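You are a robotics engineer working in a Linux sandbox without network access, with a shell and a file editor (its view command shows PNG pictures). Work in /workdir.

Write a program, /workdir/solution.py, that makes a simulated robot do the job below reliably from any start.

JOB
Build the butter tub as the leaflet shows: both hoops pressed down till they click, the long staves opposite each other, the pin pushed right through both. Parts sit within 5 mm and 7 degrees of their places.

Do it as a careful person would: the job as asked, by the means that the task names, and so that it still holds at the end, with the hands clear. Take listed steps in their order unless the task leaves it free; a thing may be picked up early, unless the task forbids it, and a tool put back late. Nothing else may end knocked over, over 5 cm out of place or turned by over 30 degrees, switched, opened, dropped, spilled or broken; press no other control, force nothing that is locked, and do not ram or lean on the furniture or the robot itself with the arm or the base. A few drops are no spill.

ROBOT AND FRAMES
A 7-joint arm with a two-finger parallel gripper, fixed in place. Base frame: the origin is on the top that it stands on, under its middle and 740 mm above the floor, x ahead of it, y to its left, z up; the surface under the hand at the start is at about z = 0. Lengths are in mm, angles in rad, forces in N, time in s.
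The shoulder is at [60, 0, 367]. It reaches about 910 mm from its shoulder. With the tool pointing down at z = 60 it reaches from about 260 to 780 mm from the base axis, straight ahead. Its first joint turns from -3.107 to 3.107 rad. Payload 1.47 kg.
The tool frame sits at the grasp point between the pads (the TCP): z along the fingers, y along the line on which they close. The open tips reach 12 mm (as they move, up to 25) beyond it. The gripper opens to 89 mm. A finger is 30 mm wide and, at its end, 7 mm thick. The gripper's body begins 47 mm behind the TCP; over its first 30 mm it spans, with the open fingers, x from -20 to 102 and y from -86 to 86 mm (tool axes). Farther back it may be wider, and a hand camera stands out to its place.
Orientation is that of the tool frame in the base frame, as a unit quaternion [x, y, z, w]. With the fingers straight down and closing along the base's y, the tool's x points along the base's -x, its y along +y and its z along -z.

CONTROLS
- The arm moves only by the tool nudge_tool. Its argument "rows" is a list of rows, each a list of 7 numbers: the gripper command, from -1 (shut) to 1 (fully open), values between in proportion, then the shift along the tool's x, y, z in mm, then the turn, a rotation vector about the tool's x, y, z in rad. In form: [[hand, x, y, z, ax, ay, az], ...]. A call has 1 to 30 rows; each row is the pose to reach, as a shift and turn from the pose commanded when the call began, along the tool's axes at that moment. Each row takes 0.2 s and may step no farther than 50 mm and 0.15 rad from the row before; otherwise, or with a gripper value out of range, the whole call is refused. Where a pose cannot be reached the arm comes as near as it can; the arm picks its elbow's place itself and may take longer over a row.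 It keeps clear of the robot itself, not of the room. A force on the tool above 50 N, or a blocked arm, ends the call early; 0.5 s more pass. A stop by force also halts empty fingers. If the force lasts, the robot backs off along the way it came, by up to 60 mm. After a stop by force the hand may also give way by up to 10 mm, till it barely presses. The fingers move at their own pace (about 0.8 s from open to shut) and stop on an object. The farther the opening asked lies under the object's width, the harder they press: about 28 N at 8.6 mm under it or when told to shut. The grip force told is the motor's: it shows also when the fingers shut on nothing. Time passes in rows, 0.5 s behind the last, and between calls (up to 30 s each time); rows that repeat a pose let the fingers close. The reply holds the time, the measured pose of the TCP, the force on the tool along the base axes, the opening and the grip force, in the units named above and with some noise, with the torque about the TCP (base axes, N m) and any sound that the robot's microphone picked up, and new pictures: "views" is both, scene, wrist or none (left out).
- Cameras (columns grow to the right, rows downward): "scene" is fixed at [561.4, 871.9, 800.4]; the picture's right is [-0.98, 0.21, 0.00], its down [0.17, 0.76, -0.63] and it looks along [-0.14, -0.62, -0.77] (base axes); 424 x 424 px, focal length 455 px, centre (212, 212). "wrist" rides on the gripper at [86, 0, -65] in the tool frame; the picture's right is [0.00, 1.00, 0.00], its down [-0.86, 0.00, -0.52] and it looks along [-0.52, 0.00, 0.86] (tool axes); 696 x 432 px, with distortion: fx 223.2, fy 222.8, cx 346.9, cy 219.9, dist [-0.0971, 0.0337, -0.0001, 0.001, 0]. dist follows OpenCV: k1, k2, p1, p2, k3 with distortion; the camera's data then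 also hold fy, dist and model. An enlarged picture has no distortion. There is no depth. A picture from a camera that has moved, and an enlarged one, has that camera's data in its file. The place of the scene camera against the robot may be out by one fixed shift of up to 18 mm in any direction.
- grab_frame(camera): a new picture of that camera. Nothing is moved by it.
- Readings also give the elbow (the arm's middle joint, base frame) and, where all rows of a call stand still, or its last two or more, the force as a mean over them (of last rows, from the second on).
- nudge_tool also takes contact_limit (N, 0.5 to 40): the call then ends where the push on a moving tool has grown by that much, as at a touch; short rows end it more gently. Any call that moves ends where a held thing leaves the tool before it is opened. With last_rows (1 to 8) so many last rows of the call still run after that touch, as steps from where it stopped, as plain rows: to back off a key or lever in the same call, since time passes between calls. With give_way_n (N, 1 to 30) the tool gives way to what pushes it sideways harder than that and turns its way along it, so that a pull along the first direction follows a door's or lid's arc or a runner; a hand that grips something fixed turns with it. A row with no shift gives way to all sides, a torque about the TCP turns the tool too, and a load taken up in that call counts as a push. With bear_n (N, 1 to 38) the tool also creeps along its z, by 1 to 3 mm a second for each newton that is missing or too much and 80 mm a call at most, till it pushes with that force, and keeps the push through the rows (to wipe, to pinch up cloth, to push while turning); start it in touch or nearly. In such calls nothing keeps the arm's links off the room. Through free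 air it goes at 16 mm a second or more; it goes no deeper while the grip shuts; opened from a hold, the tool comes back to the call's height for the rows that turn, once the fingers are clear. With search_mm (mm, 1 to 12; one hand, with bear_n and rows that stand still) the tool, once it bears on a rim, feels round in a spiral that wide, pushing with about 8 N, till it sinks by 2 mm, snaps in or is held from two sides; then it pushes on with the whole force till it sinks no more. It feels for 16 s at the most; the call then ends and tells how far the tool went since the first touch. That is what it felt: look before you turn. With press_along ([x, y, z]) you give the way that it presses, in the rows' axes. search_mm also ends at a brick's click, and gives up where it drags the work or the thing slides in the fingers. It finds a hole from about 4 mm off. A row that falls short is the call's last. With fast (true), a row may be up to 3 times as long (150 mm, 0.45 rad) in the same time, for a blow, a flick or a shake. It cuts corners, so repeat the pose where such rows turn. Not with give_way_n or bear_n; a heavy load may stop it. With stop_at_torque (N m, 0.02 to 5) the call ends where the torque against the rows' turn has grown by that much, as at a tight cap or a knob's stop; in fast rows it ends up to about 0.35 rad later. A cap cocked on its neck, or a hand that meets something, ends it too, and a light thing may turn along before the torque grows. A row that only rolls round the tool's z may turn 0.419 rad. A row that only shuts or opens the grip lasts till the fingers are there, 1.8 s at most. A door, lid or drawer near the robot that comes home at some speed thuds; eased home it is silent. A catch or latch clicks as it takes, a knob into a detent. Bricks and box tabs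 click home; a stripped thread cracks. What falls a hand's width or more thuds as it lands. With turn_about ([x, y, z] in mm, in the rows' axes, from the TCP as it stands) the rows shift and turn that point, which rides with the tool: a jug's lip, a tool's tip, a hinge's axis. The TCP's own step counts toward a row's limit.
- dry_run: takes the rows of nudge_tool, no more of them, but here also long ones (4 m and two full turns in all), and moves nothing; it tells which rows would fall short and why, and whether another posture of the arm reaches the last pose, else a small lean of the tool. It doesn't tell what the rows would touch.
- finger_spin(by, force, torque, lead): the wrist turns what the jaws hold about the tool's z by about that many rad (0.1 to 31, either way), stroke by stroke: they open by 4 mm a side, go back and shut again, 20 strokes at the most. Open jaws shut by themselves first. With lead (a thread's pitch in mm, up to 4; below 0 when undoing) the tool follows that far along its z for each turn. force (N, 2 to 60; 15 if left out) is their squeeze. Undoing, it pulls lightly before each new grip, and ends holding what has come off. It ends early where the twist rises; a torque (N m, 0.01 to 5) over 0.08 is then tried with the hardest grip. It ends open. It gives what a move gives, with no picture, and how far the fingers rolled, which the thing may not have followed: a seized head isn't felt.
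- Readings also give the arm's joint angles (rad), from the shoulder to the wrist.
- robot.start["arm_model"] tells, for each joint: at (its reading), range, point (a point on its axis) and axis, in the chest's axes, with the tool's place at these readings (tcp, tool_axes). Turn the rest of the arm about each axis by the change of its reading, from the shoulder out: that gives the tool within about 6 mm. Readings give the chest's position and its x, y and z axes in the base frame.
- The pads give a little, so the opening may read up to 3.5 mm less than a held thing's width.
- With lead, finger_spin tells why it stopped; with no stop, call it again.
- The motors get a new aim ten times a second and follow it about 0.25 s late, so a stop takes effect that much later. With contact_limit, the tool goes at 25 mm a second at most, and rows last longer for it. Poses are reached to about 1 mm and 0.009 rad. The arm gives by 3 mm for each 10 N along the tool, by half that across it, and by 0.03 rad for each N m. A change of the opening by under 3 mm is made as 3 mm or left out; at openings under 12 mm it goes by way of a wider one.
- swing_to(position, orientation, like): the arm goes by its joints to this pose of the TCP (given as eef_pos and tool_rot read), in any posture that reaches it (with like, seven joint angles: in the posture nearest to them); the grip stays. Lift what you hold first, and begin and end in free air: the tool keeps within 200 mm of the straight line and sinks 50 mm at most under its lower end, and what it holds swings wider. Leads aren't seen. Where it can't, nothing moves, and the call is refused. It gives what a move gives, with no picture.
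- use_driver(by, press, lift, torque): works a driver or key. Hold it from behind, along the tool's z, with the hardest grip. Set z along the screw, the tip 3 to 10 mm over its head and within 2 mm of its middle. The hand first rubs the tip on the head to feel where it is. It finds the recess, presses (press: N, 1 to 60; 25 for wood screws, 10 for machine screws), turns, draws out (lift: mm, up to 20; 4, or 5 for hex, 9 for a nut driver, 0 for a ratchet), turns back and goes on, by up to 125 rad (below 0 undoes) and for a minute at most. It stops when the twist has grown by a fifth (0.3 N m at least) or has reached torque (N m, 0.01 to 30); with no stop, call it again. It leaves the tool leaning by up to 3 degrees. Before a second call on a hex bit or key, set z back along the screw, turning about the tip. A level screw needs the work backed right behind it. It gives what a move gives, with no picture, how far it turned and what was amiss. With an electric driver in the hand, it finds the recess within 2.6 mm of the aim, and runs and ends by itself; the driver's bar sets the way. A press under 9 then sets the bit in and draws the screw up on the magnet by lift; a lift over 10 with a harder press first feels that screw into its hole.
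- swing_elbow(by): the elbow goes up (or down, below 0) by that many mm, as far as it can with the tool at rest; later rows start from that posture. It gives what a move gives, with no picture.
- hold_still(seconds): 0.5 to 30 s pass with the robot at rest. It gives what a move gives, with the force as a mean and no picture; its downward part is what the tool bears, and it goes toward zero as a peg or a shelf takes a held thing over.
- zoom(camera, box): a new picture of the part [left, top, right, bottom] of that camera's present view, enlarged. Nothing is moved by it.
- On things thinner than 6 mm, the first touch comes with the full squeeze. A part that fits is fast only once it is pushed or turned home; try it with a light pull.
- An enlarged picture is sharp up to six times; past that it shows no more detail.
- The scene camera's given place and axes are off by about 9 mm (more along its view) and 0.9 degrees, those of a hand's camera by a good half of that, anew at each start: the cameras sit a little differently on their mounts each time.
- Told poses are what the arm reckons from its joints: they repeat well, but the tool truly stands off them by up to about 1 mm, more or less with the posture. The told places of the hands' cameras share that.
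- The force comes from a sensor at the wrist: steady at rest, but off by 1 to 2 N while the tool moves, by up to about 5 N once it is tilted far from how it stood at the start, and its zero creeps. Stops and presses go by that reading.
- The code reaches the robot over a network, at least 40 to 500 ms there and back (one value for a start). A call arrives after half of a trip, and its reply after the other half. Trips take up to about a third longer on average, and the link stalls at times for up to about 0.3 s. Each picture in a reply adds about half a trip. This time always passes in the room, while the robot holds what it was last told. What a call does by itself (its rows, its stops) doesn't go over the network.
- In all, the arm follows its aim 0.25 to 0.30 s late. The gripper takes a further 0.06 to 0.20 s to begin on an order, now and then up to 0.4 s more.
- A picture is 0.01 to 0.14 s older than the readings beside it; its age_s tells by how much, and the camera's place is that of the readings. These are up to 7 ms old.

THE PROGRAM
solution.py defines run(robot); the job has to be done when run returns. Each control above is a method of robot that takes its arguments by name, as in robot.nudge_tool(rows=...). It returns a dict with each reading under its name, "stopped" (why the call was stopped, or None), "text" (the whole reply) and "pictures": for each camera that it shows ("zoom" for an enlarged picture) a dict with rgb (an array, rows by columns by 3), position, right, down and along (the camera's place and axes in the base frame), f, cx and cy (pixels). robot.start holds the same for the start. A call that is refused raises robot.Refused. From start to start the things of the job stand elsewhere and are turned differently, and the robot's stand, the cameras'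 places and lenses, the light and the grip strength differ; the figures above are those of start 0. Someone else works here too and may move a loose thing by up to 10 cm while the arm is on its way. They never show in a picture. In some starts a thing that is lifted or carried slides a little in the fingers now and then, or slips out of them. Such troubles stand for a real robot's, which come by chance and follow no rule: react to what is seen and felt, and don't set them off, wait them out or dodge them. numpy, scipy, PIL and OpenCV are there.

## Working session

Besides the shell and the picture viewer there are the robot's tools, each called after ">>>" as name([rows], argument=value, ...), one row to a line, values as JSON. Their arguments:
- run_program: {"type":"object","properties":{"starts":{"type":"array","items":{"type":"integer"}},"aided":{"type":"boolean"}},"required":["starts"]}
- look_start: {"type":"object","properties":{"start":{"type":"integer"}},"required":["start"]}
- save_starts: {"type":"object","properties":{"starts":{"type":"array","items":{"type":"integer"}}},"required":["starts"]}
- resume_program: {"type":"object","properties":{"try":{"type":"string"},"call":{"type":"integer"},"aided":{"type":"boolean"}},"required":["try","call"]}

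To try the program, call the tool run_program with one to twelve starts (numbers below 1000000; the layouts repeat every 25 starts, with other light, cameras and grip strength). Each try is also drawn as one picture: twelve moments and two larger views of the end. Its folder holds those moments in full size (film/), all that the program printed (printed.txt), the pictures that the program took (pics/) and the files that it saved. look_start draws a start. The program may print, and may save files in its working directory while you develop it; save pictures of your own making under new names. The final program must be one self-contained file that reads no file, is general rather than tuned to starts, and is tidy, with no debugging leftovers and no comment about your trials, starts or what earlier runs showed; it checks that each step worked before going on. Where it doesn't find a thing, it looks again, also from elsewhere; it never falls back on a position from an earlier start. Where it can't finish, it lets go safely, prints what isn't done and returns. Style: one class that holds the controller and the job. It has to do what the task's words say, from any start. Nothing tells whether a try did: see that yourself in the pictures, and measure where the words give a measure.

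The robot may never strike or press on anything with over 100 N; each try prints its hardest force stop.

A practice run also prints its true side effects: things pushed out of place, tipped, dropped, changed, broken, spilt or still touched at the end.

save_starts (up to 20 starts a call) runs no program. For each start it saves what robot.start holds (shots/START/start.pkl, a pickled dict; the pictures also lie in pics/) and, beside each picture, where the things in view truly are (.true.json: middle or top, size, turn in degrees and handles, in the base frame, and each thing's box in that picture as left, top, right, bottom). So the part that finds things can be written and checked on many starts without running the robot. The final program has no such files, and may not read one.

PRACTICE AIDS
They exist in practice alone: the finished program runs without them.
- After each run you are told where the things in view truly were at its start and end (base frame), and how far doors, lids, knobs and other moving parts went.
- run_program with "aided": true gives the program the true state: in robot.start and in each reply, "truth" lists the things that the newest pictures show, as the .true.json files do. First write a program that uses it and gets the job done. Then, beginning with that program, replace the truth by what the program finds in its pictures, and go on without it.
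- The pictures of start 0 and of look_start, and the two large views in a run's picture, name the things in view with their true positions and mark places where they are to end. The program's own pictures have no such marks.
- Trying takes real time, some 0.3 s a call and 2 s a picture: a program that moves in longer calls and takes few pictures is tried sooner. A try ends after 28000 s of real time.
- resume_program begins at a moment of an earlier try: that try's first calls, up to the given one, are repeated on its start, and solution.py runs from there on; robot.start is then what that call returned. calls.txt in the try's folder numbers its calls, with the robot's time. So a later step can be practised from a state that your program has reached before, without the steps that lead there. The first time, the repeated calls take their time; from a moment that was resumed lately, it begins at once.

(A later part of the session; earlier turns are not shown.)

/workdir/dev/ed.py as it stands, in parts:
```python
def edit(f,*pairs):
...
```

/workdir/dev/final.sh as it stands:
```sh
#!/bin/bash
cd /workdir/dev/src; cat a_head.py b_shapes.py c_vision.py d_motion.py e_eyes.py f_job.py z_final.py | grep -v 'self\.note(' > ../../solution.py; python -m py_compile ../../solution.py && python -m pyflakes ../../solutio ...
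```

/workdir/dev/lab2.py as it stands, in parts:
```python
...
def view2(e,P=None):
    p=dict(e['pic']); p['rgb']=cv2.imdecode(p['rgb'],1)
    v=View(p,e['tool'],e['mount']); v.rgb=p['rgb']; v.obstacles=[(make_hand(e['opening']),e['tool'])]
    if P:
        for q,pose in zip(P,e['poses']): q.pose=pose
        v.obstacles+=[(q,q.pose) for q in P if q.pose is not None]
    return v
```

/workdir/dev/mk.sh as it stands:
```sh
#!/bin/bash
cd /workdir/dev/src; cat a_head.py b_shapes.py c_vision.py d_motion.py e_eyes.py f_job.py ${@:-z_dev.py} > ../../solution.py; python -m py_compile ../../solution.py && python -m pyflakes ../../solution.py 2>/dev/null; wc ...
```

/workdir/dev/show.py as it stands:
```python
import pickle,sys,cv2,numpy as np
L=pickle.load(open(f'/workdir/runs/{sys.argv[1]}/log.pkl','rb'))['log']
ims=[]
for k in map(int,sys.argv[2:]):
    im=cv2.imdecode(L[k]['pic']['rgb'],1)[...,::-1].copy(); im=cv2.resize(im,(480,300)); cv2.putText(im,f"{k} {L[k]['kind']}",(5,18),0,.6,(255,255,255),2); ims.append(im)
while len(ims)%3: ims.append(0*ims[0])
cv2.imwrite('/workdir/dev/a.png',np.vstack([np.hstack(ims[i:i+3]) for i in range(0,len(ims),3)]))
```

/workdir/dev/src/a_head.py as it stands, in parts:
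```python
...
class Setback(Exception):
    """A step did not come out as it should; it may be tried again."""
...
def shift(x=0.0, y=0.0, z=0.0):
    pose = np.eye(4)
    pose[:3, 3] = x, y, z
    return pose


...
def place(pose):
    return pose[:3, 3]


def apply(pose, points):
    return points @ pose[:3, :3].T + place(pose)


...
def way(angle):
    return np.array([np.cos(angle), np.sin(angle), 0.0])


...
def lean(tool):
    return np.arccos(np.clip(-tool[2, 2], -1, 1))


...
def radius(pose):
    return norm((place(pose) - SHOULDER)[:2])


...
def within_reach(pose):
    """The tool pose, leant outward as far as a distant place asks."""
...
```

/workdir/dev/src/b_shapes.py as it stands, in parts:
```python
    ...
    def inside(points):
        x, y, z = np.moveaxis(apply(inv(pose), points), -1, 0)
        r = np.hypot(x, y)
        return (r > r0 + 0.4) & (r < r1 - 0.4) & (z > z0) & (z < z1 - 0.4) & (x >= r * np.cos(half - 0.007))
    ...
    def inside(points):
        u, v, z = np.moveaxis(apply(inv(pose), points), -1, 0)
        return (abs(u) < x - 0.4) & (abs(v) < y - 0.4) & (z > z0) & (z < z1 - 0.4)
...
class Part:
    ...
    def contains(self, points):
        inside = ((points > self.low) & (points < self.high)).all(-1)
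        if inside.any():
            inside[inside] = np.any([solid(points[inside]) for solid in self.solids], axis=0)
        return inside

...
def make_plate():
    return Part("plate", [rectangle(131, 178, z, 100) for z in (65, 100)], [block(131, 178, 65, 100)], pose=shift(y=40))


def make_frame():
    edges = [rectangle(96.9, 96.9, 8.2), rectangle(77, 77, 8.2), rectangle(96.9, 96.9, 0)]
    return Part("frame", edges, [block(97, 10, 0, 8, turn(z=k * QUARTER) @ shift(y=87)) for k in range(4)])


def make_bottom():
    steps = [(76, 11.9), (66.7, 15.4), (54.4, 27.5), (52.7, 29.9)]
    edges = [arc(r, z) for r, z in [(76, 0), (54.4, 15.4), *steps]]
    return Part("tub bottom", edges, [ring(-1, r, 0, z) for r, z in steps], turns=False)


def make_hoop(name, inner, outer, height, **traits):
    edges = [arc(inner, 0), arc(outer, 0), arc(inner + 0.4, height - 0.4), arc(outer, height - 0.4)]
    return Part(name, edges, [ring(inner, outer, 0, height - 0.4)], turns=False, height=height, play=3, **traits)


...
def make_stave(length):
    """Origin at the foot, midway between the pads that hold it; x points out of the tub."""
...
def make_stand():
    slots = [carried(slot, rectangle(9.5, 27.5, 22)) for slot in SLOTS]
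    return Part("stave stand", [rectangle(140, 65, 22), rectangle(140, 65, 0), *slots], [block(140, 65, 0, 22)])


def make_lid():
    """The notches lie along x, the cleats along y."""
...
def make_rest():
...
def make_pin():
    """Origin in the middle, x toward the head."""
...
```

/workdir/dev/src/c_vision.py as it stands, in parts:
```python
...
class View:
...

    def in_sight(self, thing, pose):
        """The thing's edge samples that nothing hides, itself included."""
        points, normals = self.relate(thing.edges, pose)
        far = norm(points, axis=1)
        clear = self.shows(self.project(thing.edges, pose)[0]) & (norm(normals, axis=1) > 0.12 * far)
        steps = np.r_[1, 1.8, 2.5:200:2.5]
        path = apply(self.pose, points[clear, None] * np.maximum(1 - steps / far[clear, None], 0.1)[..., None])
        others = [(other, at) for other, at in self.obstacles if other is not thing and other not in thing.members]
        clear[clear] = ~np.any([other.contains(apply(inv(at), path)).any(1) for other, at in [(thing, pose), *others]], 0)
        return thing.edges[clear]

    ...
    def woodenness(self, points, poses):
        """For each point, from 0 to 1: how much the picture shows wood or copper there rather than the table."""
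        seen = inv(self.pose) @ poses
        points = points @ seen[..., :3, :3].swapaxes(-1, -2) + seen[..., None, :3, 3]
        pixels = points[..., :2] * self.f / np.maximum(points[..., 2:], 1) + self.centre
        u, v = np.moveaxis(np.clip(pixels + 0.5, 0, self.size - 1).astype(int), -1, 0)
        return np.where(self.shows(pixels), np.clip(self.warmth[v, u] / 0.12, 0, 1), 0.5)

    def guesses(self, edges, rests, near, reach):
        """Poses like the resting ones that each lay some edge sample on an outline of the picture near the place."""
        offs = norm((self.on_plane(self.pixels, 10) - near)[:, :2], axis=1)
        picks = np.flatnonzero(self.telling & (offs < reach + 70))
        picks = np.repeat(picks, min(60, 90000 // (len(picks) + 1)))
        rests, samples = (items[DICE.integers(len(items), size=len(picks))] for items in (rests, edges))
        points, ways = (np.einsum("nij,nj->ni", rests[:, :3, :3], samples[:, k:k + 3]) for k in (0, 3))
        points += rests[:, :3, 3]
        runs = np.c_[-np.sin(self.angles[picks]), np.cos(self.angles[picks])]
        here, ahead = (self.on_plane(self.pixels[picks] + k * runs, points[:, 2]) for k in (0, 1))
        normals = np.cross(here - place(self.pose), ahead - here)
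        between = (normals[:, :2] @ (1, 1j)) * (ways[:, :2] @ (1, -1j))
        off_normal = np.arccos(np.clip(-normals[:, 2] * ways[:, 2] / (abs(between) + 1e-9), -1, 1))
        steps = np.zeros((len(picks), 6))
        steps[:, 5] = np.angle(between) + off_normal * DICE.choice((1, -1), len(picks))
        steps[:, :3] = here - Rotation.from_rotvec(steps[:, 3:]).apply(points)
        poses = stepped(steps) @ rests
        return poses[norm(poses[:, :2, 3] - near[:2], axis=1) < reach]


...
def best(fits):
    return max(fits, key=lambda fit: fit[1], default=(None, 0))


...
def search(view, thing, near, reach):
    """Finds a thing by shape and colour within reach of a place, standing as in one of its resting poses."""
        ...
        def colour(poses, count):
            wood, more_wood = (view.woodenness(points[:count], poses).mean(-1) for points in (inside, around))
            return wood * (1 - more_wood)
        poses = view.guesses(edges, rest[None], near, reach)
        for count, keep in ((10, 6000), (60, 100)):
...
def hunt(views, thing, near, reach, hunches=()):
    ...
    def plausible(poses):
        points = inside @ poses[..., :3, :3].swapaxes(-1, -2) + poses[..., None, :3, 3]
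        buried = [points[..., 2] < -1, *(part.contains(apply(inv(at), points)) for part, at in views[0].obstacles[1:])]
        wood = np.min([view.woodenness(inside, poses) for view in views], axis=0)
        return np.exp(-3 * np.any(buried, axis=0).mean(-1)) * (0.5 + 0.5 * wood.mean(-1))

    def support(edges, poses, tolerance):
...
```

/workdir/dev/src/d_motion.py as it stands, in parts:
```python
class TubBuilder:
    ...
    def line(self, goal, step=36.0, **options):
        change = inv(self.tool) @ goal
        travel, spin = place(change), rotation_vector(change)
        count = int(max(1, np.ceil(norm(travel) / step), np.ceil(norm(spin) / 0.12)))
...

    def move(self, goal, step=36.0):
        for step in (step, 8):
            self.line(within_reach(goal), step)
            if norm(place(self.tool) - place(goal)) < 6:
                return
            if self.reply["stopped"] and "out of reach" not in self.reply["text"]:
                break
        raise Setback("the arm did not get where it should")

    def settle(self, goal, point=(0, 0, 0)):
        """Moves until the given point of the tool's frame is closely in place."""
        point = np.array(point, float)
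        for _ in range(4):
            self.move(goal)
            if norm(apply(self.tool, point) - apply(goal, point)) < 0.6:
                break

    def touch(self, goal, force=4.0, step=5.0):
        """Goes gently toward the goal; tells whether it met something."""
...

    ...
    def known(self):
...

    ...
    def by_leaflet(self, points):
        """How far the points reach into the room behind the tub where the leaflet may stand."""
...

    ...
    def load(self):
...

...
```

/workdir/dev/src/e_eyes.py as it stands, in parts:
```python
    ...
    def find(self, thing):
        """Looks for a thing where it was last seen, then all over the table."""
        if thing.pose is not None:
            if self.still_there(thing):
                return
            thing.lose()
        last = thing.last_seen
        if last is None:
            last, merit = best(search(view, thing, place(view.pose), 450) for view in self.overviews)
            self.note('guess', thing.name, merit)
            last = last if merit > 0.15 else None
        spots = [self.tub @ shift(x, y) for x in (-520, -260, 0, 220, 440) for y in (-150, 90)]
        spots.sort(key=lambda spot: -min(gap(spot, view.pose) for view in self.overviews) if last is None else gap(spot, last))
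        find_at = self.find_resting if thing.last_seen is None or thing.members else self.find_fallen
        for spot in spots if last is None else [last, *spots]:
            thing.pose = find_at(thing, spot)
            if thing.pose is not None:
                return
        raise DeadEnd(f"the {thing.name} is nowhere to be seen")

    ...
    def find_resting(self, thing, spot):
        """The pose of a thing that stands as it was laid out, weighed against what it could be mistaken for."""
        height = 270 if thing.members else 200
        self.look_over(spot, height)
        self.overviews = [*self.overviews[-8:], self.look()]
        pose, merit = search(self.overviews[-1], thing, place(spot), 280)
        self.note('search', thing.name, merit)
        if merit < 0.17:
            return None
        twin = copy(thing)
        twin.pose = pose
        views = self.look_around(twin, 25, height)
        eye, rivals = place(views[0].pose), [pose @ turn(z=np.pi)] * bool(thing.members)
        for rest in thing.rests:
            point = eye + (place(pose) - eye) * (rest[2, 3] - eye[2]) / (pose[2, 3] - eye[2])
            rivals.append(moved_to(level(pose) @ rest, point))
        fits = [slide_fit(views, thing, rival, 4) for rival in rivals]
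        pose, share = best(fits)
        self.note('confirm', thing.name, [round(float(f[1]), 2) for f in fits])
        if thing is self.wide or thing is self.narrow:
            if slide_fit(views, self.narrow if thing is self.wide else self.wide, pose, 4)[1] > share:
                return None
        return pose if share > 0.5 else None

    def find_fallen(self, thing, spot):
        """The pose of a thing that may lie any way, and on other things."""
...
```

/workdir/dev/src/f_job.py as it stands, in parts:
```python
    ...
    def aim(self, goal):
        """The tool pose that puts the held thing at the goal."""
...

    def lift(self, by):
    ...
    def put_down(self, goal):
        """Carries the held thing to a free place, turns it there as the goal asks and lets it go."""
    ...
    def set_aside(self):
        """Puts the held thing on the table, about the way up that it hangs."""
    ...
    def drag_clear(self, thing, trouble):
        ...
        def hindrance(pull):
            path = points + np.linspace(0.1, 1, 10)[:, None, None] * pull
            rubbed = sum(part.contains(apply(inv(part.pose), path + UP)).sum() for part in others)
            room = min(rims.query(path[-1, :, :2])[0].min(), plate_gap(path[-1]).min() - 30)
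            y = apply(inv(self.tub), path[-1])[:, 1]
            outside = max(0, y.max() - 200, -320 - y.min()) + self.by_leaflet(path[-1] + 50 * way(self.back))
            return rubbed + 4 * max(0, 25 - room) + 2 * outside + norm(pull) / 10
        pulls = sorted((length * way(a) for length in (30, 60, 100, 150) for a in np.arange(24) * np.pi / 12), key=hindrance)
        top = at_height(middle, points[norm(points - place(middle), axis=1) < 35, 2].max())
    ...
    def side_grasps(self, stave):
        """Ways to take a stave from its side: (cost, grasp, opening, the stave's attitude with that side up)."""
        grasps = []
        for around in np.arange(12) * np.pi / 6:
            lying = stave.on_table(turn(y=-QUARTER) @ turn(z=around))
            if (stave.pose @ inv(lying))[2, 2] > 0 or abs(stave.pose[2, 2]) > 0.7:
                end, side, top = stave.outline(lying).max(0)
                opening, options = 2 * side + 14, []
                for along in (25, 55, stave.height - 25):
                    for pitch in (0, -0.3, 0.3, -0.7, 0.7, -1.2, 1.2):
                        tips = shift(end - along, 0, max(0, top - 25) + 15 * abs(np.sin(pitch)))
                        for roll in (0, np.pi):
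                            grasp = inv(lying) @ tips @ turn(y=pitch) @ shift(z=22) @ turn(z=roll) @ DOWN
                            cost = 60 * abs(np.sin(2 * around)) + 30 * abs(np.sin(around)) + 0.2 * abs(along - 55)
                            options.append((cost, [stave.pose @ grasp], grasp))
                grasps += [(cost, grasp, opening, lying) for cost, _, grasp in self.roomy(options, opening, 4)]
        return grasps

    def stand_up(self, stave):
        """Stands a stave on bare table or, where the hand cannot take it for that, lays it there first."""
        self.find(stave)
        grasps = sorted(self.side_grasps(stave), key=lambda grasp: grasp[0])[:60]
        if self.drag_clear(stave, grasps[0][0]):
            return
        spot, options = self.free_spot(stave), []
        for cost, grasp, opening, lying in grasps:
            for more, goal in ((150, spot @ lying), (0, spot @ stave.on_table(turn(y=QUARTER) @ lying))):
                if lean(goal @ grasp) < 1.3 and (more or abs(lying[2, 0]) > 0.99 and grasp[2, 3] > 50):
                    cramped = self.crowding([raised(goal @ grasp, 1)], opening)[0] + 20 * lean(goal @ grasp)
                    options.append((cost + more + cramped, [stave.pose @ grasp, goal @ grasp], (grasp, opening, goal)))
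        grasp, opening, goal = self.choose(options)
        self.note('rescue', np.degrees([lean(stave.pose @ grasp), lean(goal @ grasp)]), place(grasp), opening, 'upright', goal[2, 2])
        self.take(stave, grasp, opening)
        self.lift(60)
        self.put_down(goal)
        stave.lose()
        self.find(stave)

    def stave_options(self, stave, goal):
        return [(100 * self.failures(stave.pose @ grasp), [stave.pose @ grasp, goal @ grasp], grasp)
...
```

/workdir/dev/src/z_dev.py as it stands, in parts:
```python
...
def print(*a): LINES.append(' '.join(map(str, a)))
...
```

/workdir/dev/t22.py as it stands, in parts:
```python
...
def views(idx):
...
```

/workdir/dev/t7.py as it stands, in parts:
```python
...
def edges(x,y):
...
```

View /workdir/dev/a.png

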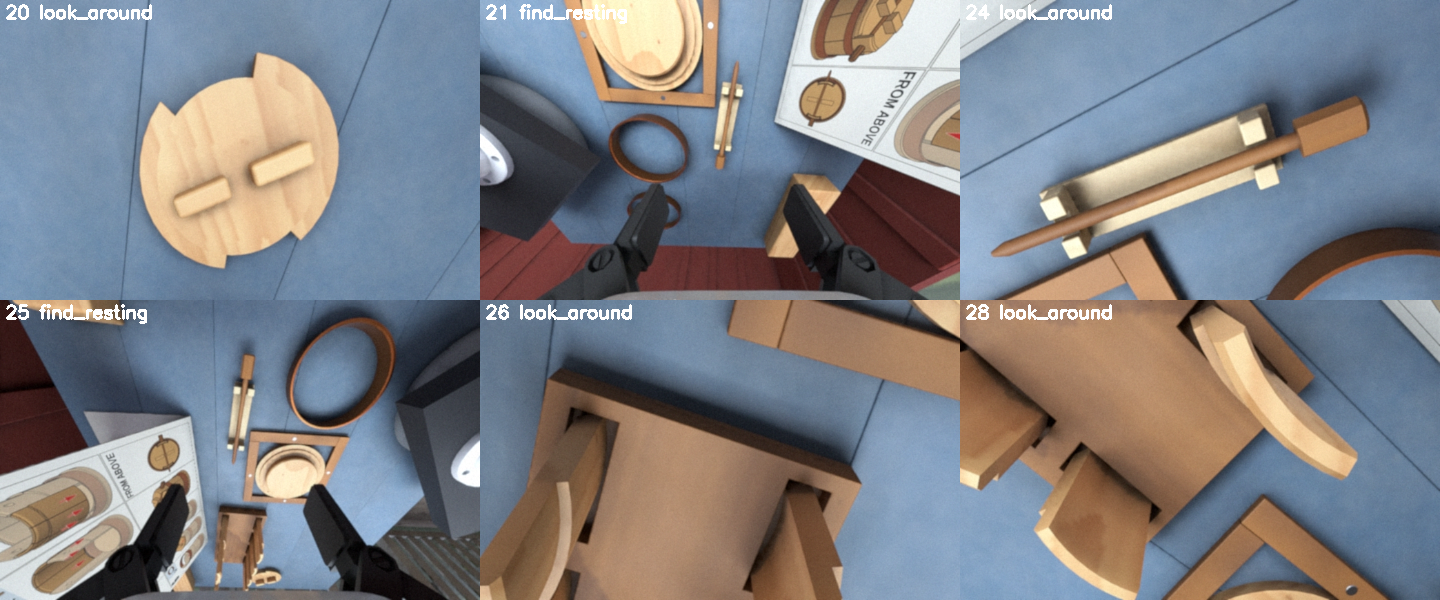

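```bash
cd /workdir; for n in 'stave stand' 'tub lid' 'locking pin' 'pin rest' 'narrow hoop' 'wide hoop'; do echo "== $n"; grep -h "confirm $n" runs/0[5-7]*/log.txt | python -c "
import sys,re
print(sorted(max(eval(l[l.rindex('['):])) for l in sys.stdin))"; grep -h "search $n" runs/0[5-7]*/log.txt | awk '{print $NF}' | sort -n | tr '\n' ' '; echo; done; cat dev/lab2.py
```

```text
== stave stand
[0.51, 0.59, 0.6, 0.6, 0.6, 0.6, 0.61, 0.61, 0.61, 0.62, 0.62, 0.62, 0.63, 0.63, 0.63, 0.64, 0.64, 0.64, 0.64, 0.64, 0.64, 0.64, 0.64, 0.65, 0.65, 0.65, 0.65, 0.65, 0.65, 0.65, 0.66, 0.66, 0.66, 0.66, 0.66, 0.66, 0.66, 0.66, 0.66, 0.66, 0.66, 0.66, 0.67, 0.67, 0.67, 0.67, 0.67, 0.67, 0.67, 0.67, 0.67, 0.67, 0.67, 0.67, 0.67, 0.67, 0.67, 0.68, 0.68, 0.68, 0.68, 0.68, 0.68, 0.68, 0.68, 0.68, 0.69, 0.69, 0.69, 0.69, 0.69, 0.69, 0.69, 0.69, 0.69, 0.69, 0.69, 0.69, 0.7, 0.7, 0.7, 0.7, 0.7, 0.7, 0.71, 0.71, 0.72, 0.72, 0.72, 0.72]
0.01 0.03 0.03 0.04 0.04 0.04 0.04 0.05 0.06 0.06 0.06 0.06 0.07 0.07 0.26 0.28 0.29 0.29 0.29 0.29 0.29 0.3 0.3 0.3 0.31 0.31 0.31 0.31 0.31 0.32 0.32 0.32 0.32 0.32 0.32 0.32 0.33 0.33 0.33 0.33 0.33 0.33 0.33 0.34 0.34 0.34 0.34 0.34 0.34 0.34 0.35 0.35 0.35 0.35 0.35 0.36 0.36 0.36 0.36 0.36 0.36 0.36 0.36 0.37 0.37 0.37 0.37 0.37 0.37 0.38 0.38 0.38 0.38 0.39 0.39 0.39 0.39 0.39 0.4 0.4 0.41 0.41 0.41 0.41 0.41 0.42 0.42 0.42 0.42 0.43 0.44 0.44 0.44 0.45 0.45 0.45 0.46 0.47 0.47 0.47 0.47 0.48 0.49 0.49 0.5 0.51 
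== tub lid
[0.04, 0.6, 0.61, 0.64, 0.65, 0.65, 0.66, 0.66, 0.67, 0.68, 0.7, 0.7, 0.7, 0.7, 0.71, 0.71, 0.72, 0.72, 0.72, 0.72, 0.73, 0.73, 0.73, 0.73, 0.73, 0.73, 0.74, 0.74, 0.74, 0.74, 0.74, 0.75, 0.75, 0.75, 0.75, 0.76, 0.76, 0.76, 0.76, 0.76, 0.76, 0.76, 0.76, 0.76, 0.77, 0.77, 0.77, 0.77, 0.77, 0.77, 0.77, 0.78, 0.78, 0.78, 0.78, 0.78, 0.78, 0.79, 0.79, 0.79, 0.79, 0.79, 0.79, 0.79, 0.8, 0.8, 0.8, 0.8, 0.8, 0.8, 0.8, 0.8, 0.8, 0.8, 0.8, 0.81, 0.81, 0.81, 0.81, 0.81, 0.81, 0.81, 0.82, 0.83]
0 0.02 0.02 0.02 0.03 0.03 0.04 0.04 0.05 0.05 0.05 0.05 0.05 0.06 0.06 0.06 0.06 0.06 0.06 0.06 0.06 0.07 0.07 0.07 0.07 0.07 0.07 0.07 0.07 0.07 0.07 0.07 0.07 0.07 0.07 0.08 0.08 0.08 0.08 0.08 0.08 0.08 0.08 0.08 0.08 0.09 0.09 0.09 0.09 0.09 0.09 0.09 0.09 0.09 0.09 0.09 0.09 0.09 0.09 0.09 0.1 0.1 0.1 0.1 0.1 0.1 0.1 0.1 0.1 0.1 0.1 0.1 0.1 0.1 0.1 0.1 0.1 0.1 0.1 0.11 0.11 0.11 0.11 0.11 0.12 0.12 0.13 0.13 0.13 0.13 0.13 0.13 0.13 0.13 0.14 0.14 0.14 0.15 0.16 0.19 0.25 0.33 0.35 0.39 0.44 0.44 0.46 0.49 0.51 0.52 0.55 0.55 0.56 0.56 0.57 0.59 0.6 0.6 0.61 0.64 0.64 0.66 0.66 0.66 0.66 0.67 0.67 0.68 0.68 0.68 0.68 0.68 0.68 0.69 0.69 0.69 0.7 0.7 0.7 0.7 0.71 0.71 0.71 0.71 0.71 0.71 0.71 0.71 0.71 0.71 0.72 0.72 0.72 0.72 0.72 0.72 0.72 0.72 0.72 0.72 0.73 0.73 0.73 0.73 0.73 0.73 0.73 0.74 0.74 0.74 0.74 0.74 0.75 0.75 0.75 0.75 0.75 0.75 0.75 0.76 0.76 0.76 0.76 
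== locking pin
[0.2, 0.32, 0.38, 0.57, 0.62, 0.67, 0.67, 0.68, 0.68, 0.68, 0.68, 0.68, 0.68, 0.69, 0.69, 0.69, 0.69, 0.69, 0.69, 0.7, 0.7, 0.7, 0.7, 0.7, 0.7, 0.7, 0.7, 0.71, 0.71, 0.71, 0.71, 0.71, 0.72, 0.72, 0.72, 0.72, 0.72, 0.72, 0.72, 0.72, 0.72, 0.72, 0.72, 0.72, 0.72, 0.72, 0.73, 0.73, 0.73, 0.73, 0.73, 0.73, 0.73, 0.73, 0.73, 0.73, 0.73, 0.73, 0.73, 0.74, 0.74, 0.74, 0.74, 0.74, 0.74, 0.74, 0.74, 0.74, 0.74, 0.74, 0.74, 0.74, 0.74, 0.75, 0.75, 0.75, 0.75, 0.75, 0.75, 0.75, 0.75, 0.75, 0.76, 0.76, 0.76, 0.76, 0.77, 0.77]
0.21 0.22 0.26 0.45 0.48 0.52 0.52 0.53 0.53 0.54 0.55 0.55 0.55 0.55 0.56 0.56 0.56 0.56 0.56 0.56 0.57 0.58 0.58 0.58 0.58 0.58 0.58 0.59 0.59 0.59 0.59 0.59 0.6 0.6 0.6 0.6 0.6 0.6 0.6 0.6 0.6 0.61 0.61 0.61 0.61 0.61 0.61 0.61 0.62 0.62 0.62 0.62 0.62 0.63 0.63 0.63 0.63 0.63 0.63 0.63 0.63 0.63 0.64 0.64 0.64 0.64 0.64 0.64 0.64 0.65 0.65 0.65 0.65 0.65 0.65 0.66 0.66 0.66 0.66 0.66 0.66 0.67 0.67 0.68 0.68 0.69 0.7 0.7 
== pin rest
[0.59, 0.68, 0.74, 0.77, 0.78, 0.79, 0.79, 0.8, 0.8, 0.8, 0.8, 0.8, 0.8, 0.8, 0.8, 0.8, 0.81, 0.81, 0.81, 0.81, 0.81, 0.82, 0.82, 0.82, 0.82, 0.83, 0.83, 0.83, 0.83, 0.83, 0.83, 0.83, 0.84, 0.84, 0.84, 0.84, 0.84, 0.84, 0.84, 0.84, 0.84, 0.84, 0.84, 0.84, 0.84, 0.84, 0.85, 0.85, 0.85, 0.85, 0.85, 0.85, 0.85, 0.85, 0.85, 0.86, 0.86, 0.86, 0.86, 0.86, 0.86, 0.86, 0.87, 0.87, 0.87, 0.87, 0.87, 0.87, 0.87, 0.87, 0.87, 0.87, 0.87, 0.87, 0.87, 0.87, 0.88, 0.88, 0.88]
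0.18 0.52 0.52 0.54 0.55 0.56 0.56 0.56 0.56 0.56 0.56 0.56 0.57 0.57 0.57 0.57 0.57 0.57 0.57 0.58 0.58 0.58 0.59 0.59 0.59 0.6 0.6 0.6 0.6 0.61 0.61 0.61 0.62 0.62 0.62 0.62 0.62 0.62 0.62 0.63 0.63 0.63 0.63 0.64 0.64 0.64 0.64 0.65 0.65 0.65 0.66 0.67 0.67 0.67 0.67 0.68 0.69 0.69 0.7 0.7 0.7 0.7 0.7 0.71 0.72 0.72 0.72 0.72 0.72 0.72 0.72 0.73 0.73 0.73 0.74 0.74 0.75 0.75 0.76 
== narrow hoop
[0.27, 0.28, 0.28, 0.3, 0.6, 0.72, 0.75, 0.75, 0.75, 0.75, 0.75, 0.75, 0.76, 0.77, 0.77, 0.77, 0.78, 0.78, 0.78, 0.78, 0.78, 0.78, 0.79, 0.79, 0.79, 0.79, 0.79, 0.79, 0.79, 0.79, 0.8, 0.8, 0.8, 0.8, 0.8, 0.8, 0.8, 0.8, 0.8, 0.8, 0.8, 0.81, 0.81, 0.81, 0.81, 0.81, 0.81, 0.82, 0.82, 0.82, 0.82, 0.82, 0.82, 0.82, 0.82, 0.83, 0.83, 0.83, 0.83, 0.83, 0.83, 0.83, 0.83, 0.83, 0.83, 0.83, 0.83, 0.83, 0.84, 0.84, 0.84, 0.84, 0.84, 0.84, 0.85, 0.85, 0.85, 0.85, 0.85, 0.85, 0.86, 0.88]
0.19 0.23 0.26 0.26 0.41 0.43 0.48 0.64 0.65 0.68 0.68 0.69 0.69 0.69 0.69 0.69 0.7 0.7 0.7 0.7 0.7 0.7 0.7 0.71 0.71 0.71 0.71 0.71 0.71 0.71 0.71 0.72 0.72 0.72 0.72 0.72 0.72 0.72 0.72 0.72 0.72 0.72 0.72 0.72 0.72 0.73 0.73 0.73 0.73 0.73 0.73 0.73 0.73 0.73 0.73 0.73 0.73 0.74 0.74 0.74 0.74 0.74 0.74 0.74 0.74 0.74 0.75 0.75 0.75 0.75 0.75 0.75 0.76 0.76 0.76 0.76 0.76 0.76 0.77 0.77 0.78 0.78 
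== wide hoop
[0.67, 0.71, 0.72, 0.73, 0.73, 0.74, 0.74, 0.74, 0.74, 0.74, 0.74, 0.75, 0.75, 0.75, 0.75, 0.75, 0.75, 0.75, 0.75, 0.76, 0.76, 0.76, 0.76, 0.76, 0.76, 0.77, 0.77, 0.77, 0.77, 0.77, 0.77, 0.77, 0.77, 0.77, 0.77, 0.78, 0.78, 0.78, 0.78, 0.78, 0.78, 0.78, 0.79, 0.79, 0.79, 0.79, 0.79, 0.79, 0.79, 0.79, 0.79, 0.79, 0.8, 0.8, 0.8, 0.8, 0.8, 0.8, 0.8, 0.81, 0.81, 0.81, 0.81, 0.81, 0.81, 0.81, 0.81, 0.81, 0.81, 0.81, 0.81, 0.81, 0.82, 0.82, 0.82, 0.82, 0.82, 0.83, 0.83, 0.83, 0.83, 0.83, 0.83, 0.84, 0.84, 0.84, 0.86, 0.87]
0.45 0.53 0.55 0.57 0.61 0.62 0.62 0.62 0.63 0.63 0.64 0.64 0.65 0.65 0.65 0.65 0.65 0.65 0.65 0.66 0.66 0.66 0.66 0.66 0.66 0.66 0.66 0.66 0.66 0.67 0.67 0.67 0.67 0.67 0.67 0.67 0.68 0.68 0.68 0.68 0.68 0.68 0.68 0.68 0.68 0.69 0.69 0.69 0.69 0.69 0.7 0.7 0.7 0.7 0.7 0.7 0.71 0.71 0.71 0.71 0.71 0.72 0.72 0.73 0.73 0.73 0.73 0.73 0.73 0.73 0.73 0.74 0.74 0.74 0.74 0.75 0.75 0.75 0.75 0.75 0.76 0.76 0.76 0.76 0.77 0.77 0.77 0.77 
from lab import *
def parts2():
    return parts()+[make_rest()]
def view2(e,P=None):
    p=dict(e['pic']); p['rgb']=cv2.imdecode(p['rgb'],1)
    v=View(p,e['tool'],e['mount']); v.rgb=p['rgb']; v.obstacles=[(make_hand(e['opening']),e['tool'])]
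    if P:
        for q,pose in zip(P,e['poses']): q.pose=pose
        v.obstacles+=[(q,q.pose) for q in P if q.pose is not None]
    return v
```

```bash
cd /workdir; grep -nE '!!|Setback|RECOVER|rescue|EVENT|drag|spot|fallen' runs/075_start614/log.txt | cut -c1-260 | head -120
```

```text
69:   !! heard: snap [318.5 -63.6  71. ] [ 0.1  0.4 -0.6  2.5 -2.5 -0.4 -2.3] 0.0
77:EVENT slide locking pin [-7.   3.1 -5.6] 33.0
79:   !! stopped in row 2: the force on the tool passed its limit at 64 N (the readings are from after the stop) [484.4 -21.2  51.3] [ 1.2  1.  -1.1  2.5 -0.9 -0.5 -0.8] 7.1
80:Setback: the arm did not get where it should
81:RECOVER at [-147.3   87.6   51.3]
83:EVENT slide locking pin [ 0.4 -0.4 -2. ] 4.0
84:  [56 t477] spot [340. 120.] 4.5 401.46
100:  [66 t580] fallen long stave d [-154.8  171.    19.5] [-34.5 -84.   29. ] 0.61 err [-0.8 -0.   0.7] tilt 89/90
105:  [72 t620] fallen short stave d [-170.4   55.5   38.6] [ 83.   84.3 -55.5] 0.75 err [-0.9 -0.6 -0.2] tilt 111/111
107:  [73 t620] spot [ 480. -200.] 16.33 342.81
109:  [73 t620] rescue [37.9 72.8] [-18.6  -0.   61.5] 64.42 upright 1.0
118:  [83 t712] fallen short stave d [ 480.1 -199.1    0. ] [ 0.   0.  94.8] 0.8 err [ 0.4  0.9 -0. ] tilt 0/0
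126:   !! out of reach, : row 12 (row 12: the arm would meet the robot's body; short by 4.0 mm and 0.0 rad) [ 267.8 -112.   189.7] [-1.3 -0.9  0.9  3.   0.8  1.  -0.3] 9.9
127:Setback: the stave met something on the way down
128:RECOVER at [ 70.2  -1.1 189.7]
130:  [88 t769] spot [480. 160.] 54.76 516.35
226:  [146 t1344] drag [129.9  75.    0. ] [0.4, 0.6, -1.0]
232:  [152 t1402] fallen long stave d [-238.6  193.     7.8] [ -2.7 -90.   -2.2] 0.66 err [-1.3  0.2  1.1] tilt 90/90
236:  [154 t1435] drag [129.9  75.    0. ] [-1.4, -0.5, 6.4]
241:  [160 t1473] fallen long stave d [-383.   219.1    9.9] [ -6.5 -90.5  -8.5] 0.69 err [ 0.1 -0.6  0.9] tilt 91/90
244:  [161 t1488] spot [-220.  -80.] 14.3 387.28
246:  [161 t1488] rescue [17.9 72.8] [16.9  0.  61.5] 64.42 upright 1.0
249:   !! stopped in row 2: the force on the tool passed its limit at 50 N (the readings are from after the stop) [795.4  87.4  37.5] [ 0.1  1.3  0.   0.8 -0.3  0.8 -0.2] 0.0
250:Setback: the fingers did not close on the long stave
251:RECOVER at [-444.2  230.3   37.5]
266:  [173 t1583] fallen long stave d [-378.   249.5   10. ] [ -3.  -90.1  -4.7] 0.64 err [ 0.8 -0.4  0.2] tilt 90/90
269:  [174 t1591] spot [-220.  -80.] 14.3 387.28
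271:  [174 t1591] rescue [17.3 72.8] [16.9  0.  61.5] 64.42 upright 1.0
274:Setback: the fingers did not get down to the long stave
275:RECOVER at [-438.1  249.2   48.2]
288:  [181 t1655] spot [-220.  -80.] 14.3 387.28
290:  [181 t1655] rescue [1. 0.] [ 13.5   0.  113. ] 64.42 upright 0.0
293:Setback: the fingers did not get down to the long stave
294:RECOVER at [-485.   253.7   54.2]
309:  [189 t1746] drag [-38.8 144.9   0. ] [1.4, 0.1, 6.6]
314:  [195 t1782] fallen long stave d [-448.8  105.6    8.3] [-11.5 -89.7  -9.2] 0.72 err [-1.1 -0.   0.4] tilt 90/90
316:  [196 t1782] spot [-220.  -80.] 14.3 387.28
318:  [196 t1782] rescue [17.5 72.8] [16.9  0.  61.5] 64.42 upright 1.0
323:   !! stopped in row 1: the force on the tool passed its limit at 50 N (the readings are from after the stop) [425.6 130.3  78.7] [-0.7  1.2  0.5  1.8  0.6  1.4 -2.6] 50.5
328:  [206 t1872] fallen long stave d [-221.3  -76.8    6.6] [-45.6  71.3  53.9] 0.59 err [-0.8  0.5 -0.5] tilt 81/81
330:  [207 t1872] spot [-220.  -80.] 14.3 387.28
332:  [207 t1872] rescue [ 7.9 72.8] [-18.6  -0.   61.5] 64.42 upright 1.0
341:  [217 t1960] fallen long stave d [-220.1  -80.3    0. ] [  -0.    -0.  -111.9] 0.82 err [ 0.2  0.2 -0. ] tilt 0/0
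366:  [238 t2108] fallen locking pin d [358.2 111.9   6.3] [  2.1  -0.6 149. ] 0.65 err [0.8 0.5 0.3] tilt 2/23
380:  [252 t2175] fallen locking pin d [-145.8   93.4   27.9] [ 1.6 -1.7 85.6] 0.54 err [-0.2  0.7 -0.1] tilt 2/23
385:Setback: the fingers did not get down to the locking pin
386:RECOVER at [-145.1   93.2   47.5]
393:  [257 t2239] spot [340.  60.] 3.24 350.88
420:   !! heard: snap [312.5 -39.3 130.1] [ 1.2  1.2 -1.6  2.7 -1.7 -1.1  1.1] 89.6
423:  [270 t2382] spot [340.  60.] 3.24 350.88
435:  [277 t2459] drag [-34.7 -17.7  -0. ] [2.7, 2.8, 4.5]
441:  [284 t2485] fallen tub lid d [-520.7  -32.6    0. ] [  -0.    -0.  -161.9] 0.76 err [ 0.5  0.3 -0. ] tilt 0/0
455:  [293 t2562] spot [340.  60.] 3.24 350.88
```

```bash
cd /workdir; sed -n 316,329p runs/075_start614/log.txt | cut -c1-220; python dev/show.py 075_start614 197 198 199 200 201 202; grep -n -B6 -A3 'passed its limit' runs/075_start614/calls.txt | cut -c1-300 | tail -14
```

```text
  [196 t1782] spot [-220.  -80.] 14.3 387.28
  [196 t1782] choose 140.74 0
  [196 t1782] rescue [17.5 72.8] [16.9  0.  61.5] 64.42 upright 1.0
  [197 t1804] track long stave d [ 0.   0.2 -0.4] [-0.  0.  0.] 0.75 err [-1.1  0.3  0. ] tilt 90/90
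  [198 t1806] track long stave d [-0.  -0.3  0.1] [-0.1  0.   0. ] 0.73 err [-1.1  0.1  0.1] tilt 90/90
  [199 t1817] hold long stave d [-0.  -0.6 -0.3] [0.3 0.3 0.3] 0.63 0.63 0.67 err [-0.1 -0.6  0.1] tilt 90/90
  [200 t1831] hold long stave d [-0.7  0.2 -0.1] [0.2 0.4 0.2] 0.71 0.71 0.74 err [-0.6 -0.6  0.2] tilt 1/0
   !! stopped in row 1: the force on the tool passed its limit at 50 N (the readings are from after the stop) [425.6 130.3  78.7] [-0.7  1.2  0.5  1.8  0.6  1.4 -2.6] 50.5
  [200 t1842] choose 0.75 0
  [203 t1853] hunt long stave 0.59
  [203 t1853] choose 0.86 0
  [206 t1872] closer long stave 0.59
  [206 t1872] fallen long stave d [-221.3  -76.8    6.6] [-45.6  71.3  53.9] 0.59 err [-0.8  0.5 -0.5] tilt 81/81
  [207 t1872] still long stave d [-0.   0.1 -0.1] [ 0. -0. -0.] 0.63 err [-0.8  0.6 -0.5] tilt 81/81
```

View /workdir/dev/a.png

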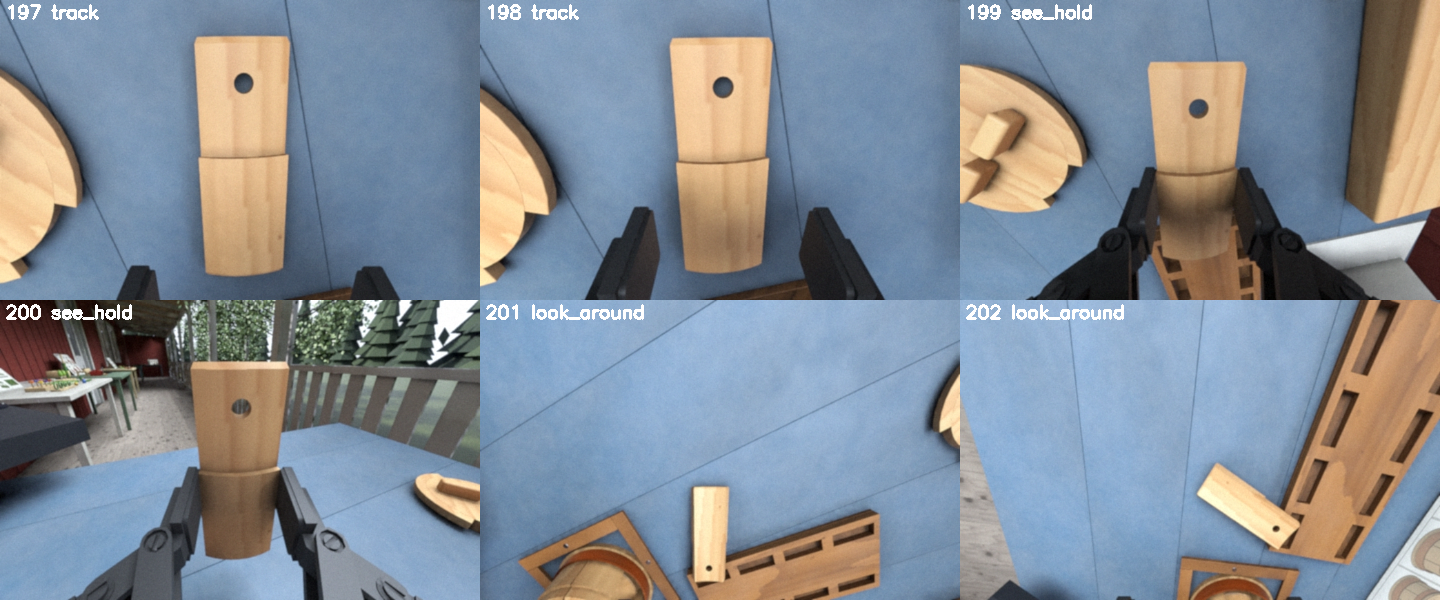

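```bash
cd /workdir; head -3 runs/075_start614/calls.txt | cut -c1-200; awk '{ if ($0 ~ / 18[23][0-9]\.| 184[0-3]\./) print }' runs/075_start614/calls.txt | cut -c1-260 | head -20; ls runs/075_start614 runs/075_start614/film; python - <<'E'
import pickle,numpy as np
np.set_printoptions(precision=1,suppress=True)
L=pickle.load(open('runs/075_start614/log.pkl','rb'))['log']
e=L[200]; T=np.linalg.inv(e['tub'])
print(T@e['tool']); print('shoulder',T@[60,0,367,1]); print(e['joints'])
for k in (0,100,200,247,330): print(k,(T@e['tool']@[0,0,-k,1])[:3])
print([ (t['name'],(T@np.r_[t['centre'],1])[:3].round()) for t in L[202]['truth']])
E
```

```text
1 1.2 s nudge_tool
2 6.8 s nudge_tool
3 7.2 s zoom
858 1821.6 s nudge_tool
859 1825.4 s nudge_tool
860 1826.9 s nudge_tool
861 1831.1 s nudge_tool
862 1831.7 s zoom
863 1833.9 s nudge_tool
864 1835.4 s nudge_tool
865 1837.1 s nudge_tool
866 1838.5 s nudge_tool
867 1842.2 s nudge_tool
runs/075_start614:
calls.txt
film
film.png
log.pkl
log.txt
pics
printed.txt
solution.py

runs/075_start614/film:
00_0s.png
01_56s.png
02_121s.png
03_255s.png
04_399s.png
05_632s.png
06_918s.png
07_1130s.png
08_1395s.png
09_1806s.png
10_2222s.png
11_2658s.png
[[   0.    -0.9   -0.4 -212.7]
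 [   0.1    0.4   -0.9  -61.3]
 [   1.    -0.     0.1  107. ]
 [   0.     0.     0.     1. ]]
shoulder [ 138.3 -227.1  367.     1. ]
[-0.7  1.2  0.5  1.8  0.6  1.5 -2.6]
0 [-212.7  -61.3  107. ]
100 [-174.7   30.4   95.1]
200 [-136.7  122.2   83.3]
247 [-118.8  165.3   77.7]
330 [-87.3 241.4  67.8]
[('long stave', array([59., -0., 85.])), ('short stave', array([-0., 61., 66.])), ('short stave', array([-41.,  42.,  66.])), ('short stave', array([  0., -58.,  66.])), ('long stave', array([-192.,  -15.,   18.])), ('short stave', array([ 42., -42.,  66.])), ('short stave', array([42., 42., 66.])), ('short stave', array([-42., -41.,  66.])), ('tub lid', array([-554.,  -32.,   17.])), ('locking pin', array([359., 112.,   6.])), ('wide hoop', array([ 0.,  1., 26.])), ('narrow hoop', array([386., -52.,  10.])), ('stave stand', array([-270.,  104.,   11.])), ('tub bottom', array([ 0.,  1., 15.]))]
```

```bash
cd /workdir/dev; cat ed.py; cp -r src /tmp/src_before_614; python - <<'E'
from ed import edit
edit('c_vision.py',
('''    def guesses(self, edges, rests, near, reach):''',
'''    def room(self, thing, points, poses):
        """For each pose, from 0 to 1: how well the thing's points keep out of the table and the other known things."""
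        points = points @ poses[..., :3, :3].swapaxes(-1, -2) + poses[..., None, :3, 3]
        buried = [other.contains(apply(inv(at), points)) for other, at in self.others(thing)]
        return np.exp(-3 * np.any([points[..., 2] < -1, *buried], axis=0).mean(-1))

    def guesses(self, edges, rests, near, reach):'''),
('''    def in_sight(self, thing, pose):''',
'''    def others(self, thing):
        return [(other, at) for other, at in self.obstacles if other is not thing and other not in thing.members]

    def in_sight(self, thing, pose):'''),
('''        others = [(other, at) for other, at in self.obstacles if other is not thing and other not in thing.members]
        clear[clear] = ~np.any([other.contains(apply(inv(at), path)).any(1) for other, at in [(thing, pose), *others]], 0)
''','''        hiding = (thing, pose), *self.others(thing)
        clear[clear] = ~np.any([other.contains(apply(inv(at), path)).any(1) for other, at in hiding], axis=0)
'''),
('''            return wood * (1 - more_wood)
''','''            return wood * (1 - more_wood) * (view.room(thing, inside[:count], poses) if count > 10 else 1)
'''),
('''        points = inside @ poses[..., :3, :3].swapaxes(-1, -2) + poses[..., None, :3, 3]
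        buried = [points[..., 2] < -1, *(part.contains(apply(inv(at), points)) for part, at in views[0].obstacles[1:])]
        wood = np.min([view.woodenness(inside, poses) for view in views], axis=0)
        return np.exp(-3 * np.any(buried, axis=0).mean(-1)) * (0.5 + 0.5 * wood.mean(-1))
''','''        wood = np.min([view.woodenness(inside, poses) for view in views], axis=0)
        return views[0].room(thing, inside, poses) * (0.5 + 0.5 * wood.mean(-1))
'''))
edit('e_eyes.py',
('''        if last is None:
            last, merit = best(''','''        if last is None:
            for view in self.overviews:
                view.obstacles[2:] = [(part, part.pose) for part in self.known()]
            last, merit = best('''))
edit('d_motion.py',
('''    def move(self, goal, step=36.0):
        for step in (step, 8):
            self.line(within_reach(goal), step)
            if norm(place(self.tool) - place(goal)) < 6:
                return
''','''    def move(self, goal, step=36.0):
        for step in (step, 8):
            self.line(within_reach(goal), step)
            if norm(place(self.tool) - place(goal)) < 6:
                return
'''),
('''        """Moves until the given point of the tool's frame is closely in place."""
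        point = np.array(point, float)
        for _ in range(4):
            self.move(goal)
''','''        """Moves gently until the given point of the tool's frame is closely in place."""
        point = np.array(point, float)
        for _ in range(4):
            if self.touch(within_reach(goal), 12, 10) and "out of reach" not in self.reply["text"]:
                raise Setback("the hand met something near its goal")
            if norm(place(self.tool) - place(goal)) > 6:
                self.move(goal, 8)
'''))
edit('f_job.py',
('''            outside = max(0, y.max() - 200, -320 - y.min()) + self.by_leaflet(path[-1] + 50 * way(self.back))
''','''            outside = max(0, y.max() - 200, -320 - y.min()) + self.by_leaflet(path[-1] + 50 * way(self.back))
            outside += max(0, radius(shift(*pull) @ middle) - 580) / 4
'''),
('''                            options.append((cost, [stave.pose @ grasp], grasp))
''','''                            pose = stave.pose @ grasp
                            options.append((cost + 400 * norm((within_reach(pose) - pose)[:3, 2]), [pose], grasp))
'''),
('''        self.lift(60)
        self.put_down(goal)
''','''        self.lift(60)
        if lean(self.aim(goal)) < 1.4:
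            self.put_down(goal)
        else:
            self.set_aside()
'''))
E
grep -n 'obstacles' src/*.py | cut -c1-170; cat lab.py | head -20
```

```text
def edit(f,*pairs):
    f='/workdir/dev/src/'+f; s=open(f).read()
    for p in pairs:
        if len(p)==2:
            a,b=p; assert s.count(a)==1,(s.count(a),a); s=s.replace(a,b)
        else:
            a,e,b=p; i=s.index(a); j=s.index(e,i) if e else len(s); s=s[:i]+b+s[j:]
    open(f,'w').write(s)
src/c_vision.py:15:        self.obstacles = []
src/c_vision.py:43:        known = np.vstack([carried(at, self.in_sight(part, at)) for part, at in self.obstacles[2:]])
src/c_vision.py:80:        return [(other, at) for other, at in self.obstacles if other is not thing and other not in thing.members]
src/e_eyes.py:24:        view.obstacles = [(make_hand(self.opening), self.tool)]
src/e_eyes.py:25:        view.obstacles += [(part, part.pose) for part in (self.plate, *self.known())]
src/e_eyes.py:111:                view.obstacles[2:] = [(part, part.pose) for part in self.known()]
src/e_eyes.py:214:            view.obstacles[2:], spread = [(part, part.pose) for part in self.known()], 1.5
from ds import *
import glob,time
np.set_printoptions(precision=2,suppress=True,linewidth=170)
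for f in ('a_head','b_shapes','c_vision'): exec(compile(open(f'/workdir/dev/src/{f}.py').read(),f,'exec'))
def told_mount(d):
    p=d['start']['pictures']['wrist']; T=np.eye(4); T[:3]=np.c_[p['right'],p['down'],p['along'],p['position']]
    tool=shift(*d['start']['eef_pos']); tool[:3,:3]=Rotation.from_quat(d['start']['tool_rot']).as_matrix()
    M=inv(tool)@T; M[:3,:3]=Rotation.from_matrix(M[:3,:3]).as_matrix(); return M
def flat(p):
    if 'dist' not in p: return p
    K=np.array([[p['f'],0,p['cx']-.5],[0,p['fy'],p['cy']-.5],[0,0,1]]); N=K.copy(); N[0,0]=N[1,1]=f=205
    return dict(p,rgb=cv2.undistort(p['rgb'],K,np.array(p['dist']),None,N),f=f)
def edgepic(v,rgb):
    im=(rgb*0.7).astype(np.uint8); q=v.pixels.astype(int); im[q[:,1],q[:,0]]=(255,255,255); return im
def start_mount(d):
    p=d['start']['pictures']['wrist']; R=np.c_[p['right'],p['down'],p['along']]
    return shift(*R.T@(np.array(p['position'])-d['start']['eef_pos']))
def parts():
    return [make_frame(),make_bottom(),make_stand(),make_hoop("wide hoop",68.5,72.2,28),make_hoop("narrow hoop",65.0,68.4,19),make_lid(),make_pin(),*[make_stave(138 if k in (0,3) else 100) for k in range(8)]]
def view_of(e,mount,P=None):
```

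```bash
cd /workdir/dev; cat > t_rest.py <<'E'
from lab2 import *
import pickle,sys
for d in sorted(glob.glob('/workdir/runs/075_start*')):
    L=pickle.load(open(d+'/log.pkl','rb'))['log']
    P=[make_frame(),make_bottom(),make_stand(),make_hoop("wide hoop",68.5,72.2,28),make_hoop("narrow hoop",65.0,68.4,19),make_lid(),make_pin(),*[make_stave(138 if k in (0,3) else 100) for k in range(8)],make_rest()]
    ks=[k for k,e in enumerate(L) if e['name']=='pin rest']
    k0=ks[0]-1; final=L[ks[2]+4]['poses'][-1]
    out=[]
    for k in [k for k in range(k0+1) if L[k]['name'] is None][-4:]:
        e=dict(L[k]); e['poses']=L[k0]['poses']; e['mount']=L[k0]['mount']
        v=view2(e,P); v.obstacles.insert(1,(make_plate(),make_plate().pose))
        t=time.time(); pose,m=search(v,P[-1],place(v.pose),450)
        out.append((k,round(float(m),2),None if pose is None else (inv(L[k0]['tub'])@pose)[:2,3].round().tolist(),round(time.time()-t,1)))
    print(d[-3:],(inv(L[k0]['tub'])@final)[:2,3].round(),out)
E
python t_rest.py
```

```text
607 [200. 158.] [(17, 0.2, [460.0, 292.0], 0.9), (18, 0.23, [-763.0, 23.0], 0.9), (22, 0.74, [200.0, 158.0], 0.9), (26, 0.59, [200.0, 159.0], 0.9)]
609 [220. 120.] [(9, 0.18, [-440.0, 299.0], 0.9), (13, 0.21, [-825.0, -260.0], 0.8), (17, 0.64, [220.0, 120.0], 0.8), (21, 0.64, [220.0, 120.0], 0.8)]
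610 [184. 189.] [(9, 0.09, [-459.0, 294.0], 0.9), (13, 0.18, [-761.0, 105.0], 0.9), (17, 0.63, [184.0, 190.0], 1.0), (21, 0.57, [184.0, 189.0], 0.9)]
611 [191. 101.] [(18, 0.22, [202.0, 101.0], 0.9), (19, 0.46, [-272.0, 146.0], 0.9), (23, 0.65, [191.0, 101.0], 0.9), (27, 0.63, [191.0, 101.0], 0.9)]
612 [230. 118.] [(9, 0.23, [-462.0, -135.0], 0.9), (13, 0.19, [-440.0, 302.0], 0.9), (17, 0.72, [230.0, 118.0], 0.8), (21, 0.68, [230.0, 118.0], 0.8)]
613 [217.  88.] [(16, 0.38, [217.0, 87.0], 0.8), (17, 0.16, [-777.0, 110.0], 0.9), (21, 0.69, [216.0, 88.0], 0.9), (25, 0.66, [217.0, 88.0], 0.9)]
614 [-148.   90.] [(16, 0.16, [481.0, 291.0], 0.9), (17, 0.05, [-601.0, 18.0], 0.8), (21, 0.48, [118.0, 120.0], 0.9), (25, 0.17, [119.0, 119.0], 0.9)]
615 [256. 110.] [(15, 0.33, [256.0, 110.0], 0.9), (16, 0.05, [-604.0, -18.0], 0.8), (20, 0.69, [256.0, 111.0], 0.9), (24, 0.63, [256.0, 110.0], 0.9)]
```

```bash
cd /workdir/dev; python - <<'E'
from ed import edit
edit('e_eyes.py',
('''        return pose if share > 0.5 else None

    def find_fallen''','''        return pose if share * views[0].room(thing, thing.edges[:, :3], pose) > 0.5 else None

    def find_fallen'''))
E
./mk.sh; python show.py 075_start611 18 19 23
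```

```text
1767 ../../solution.py
```

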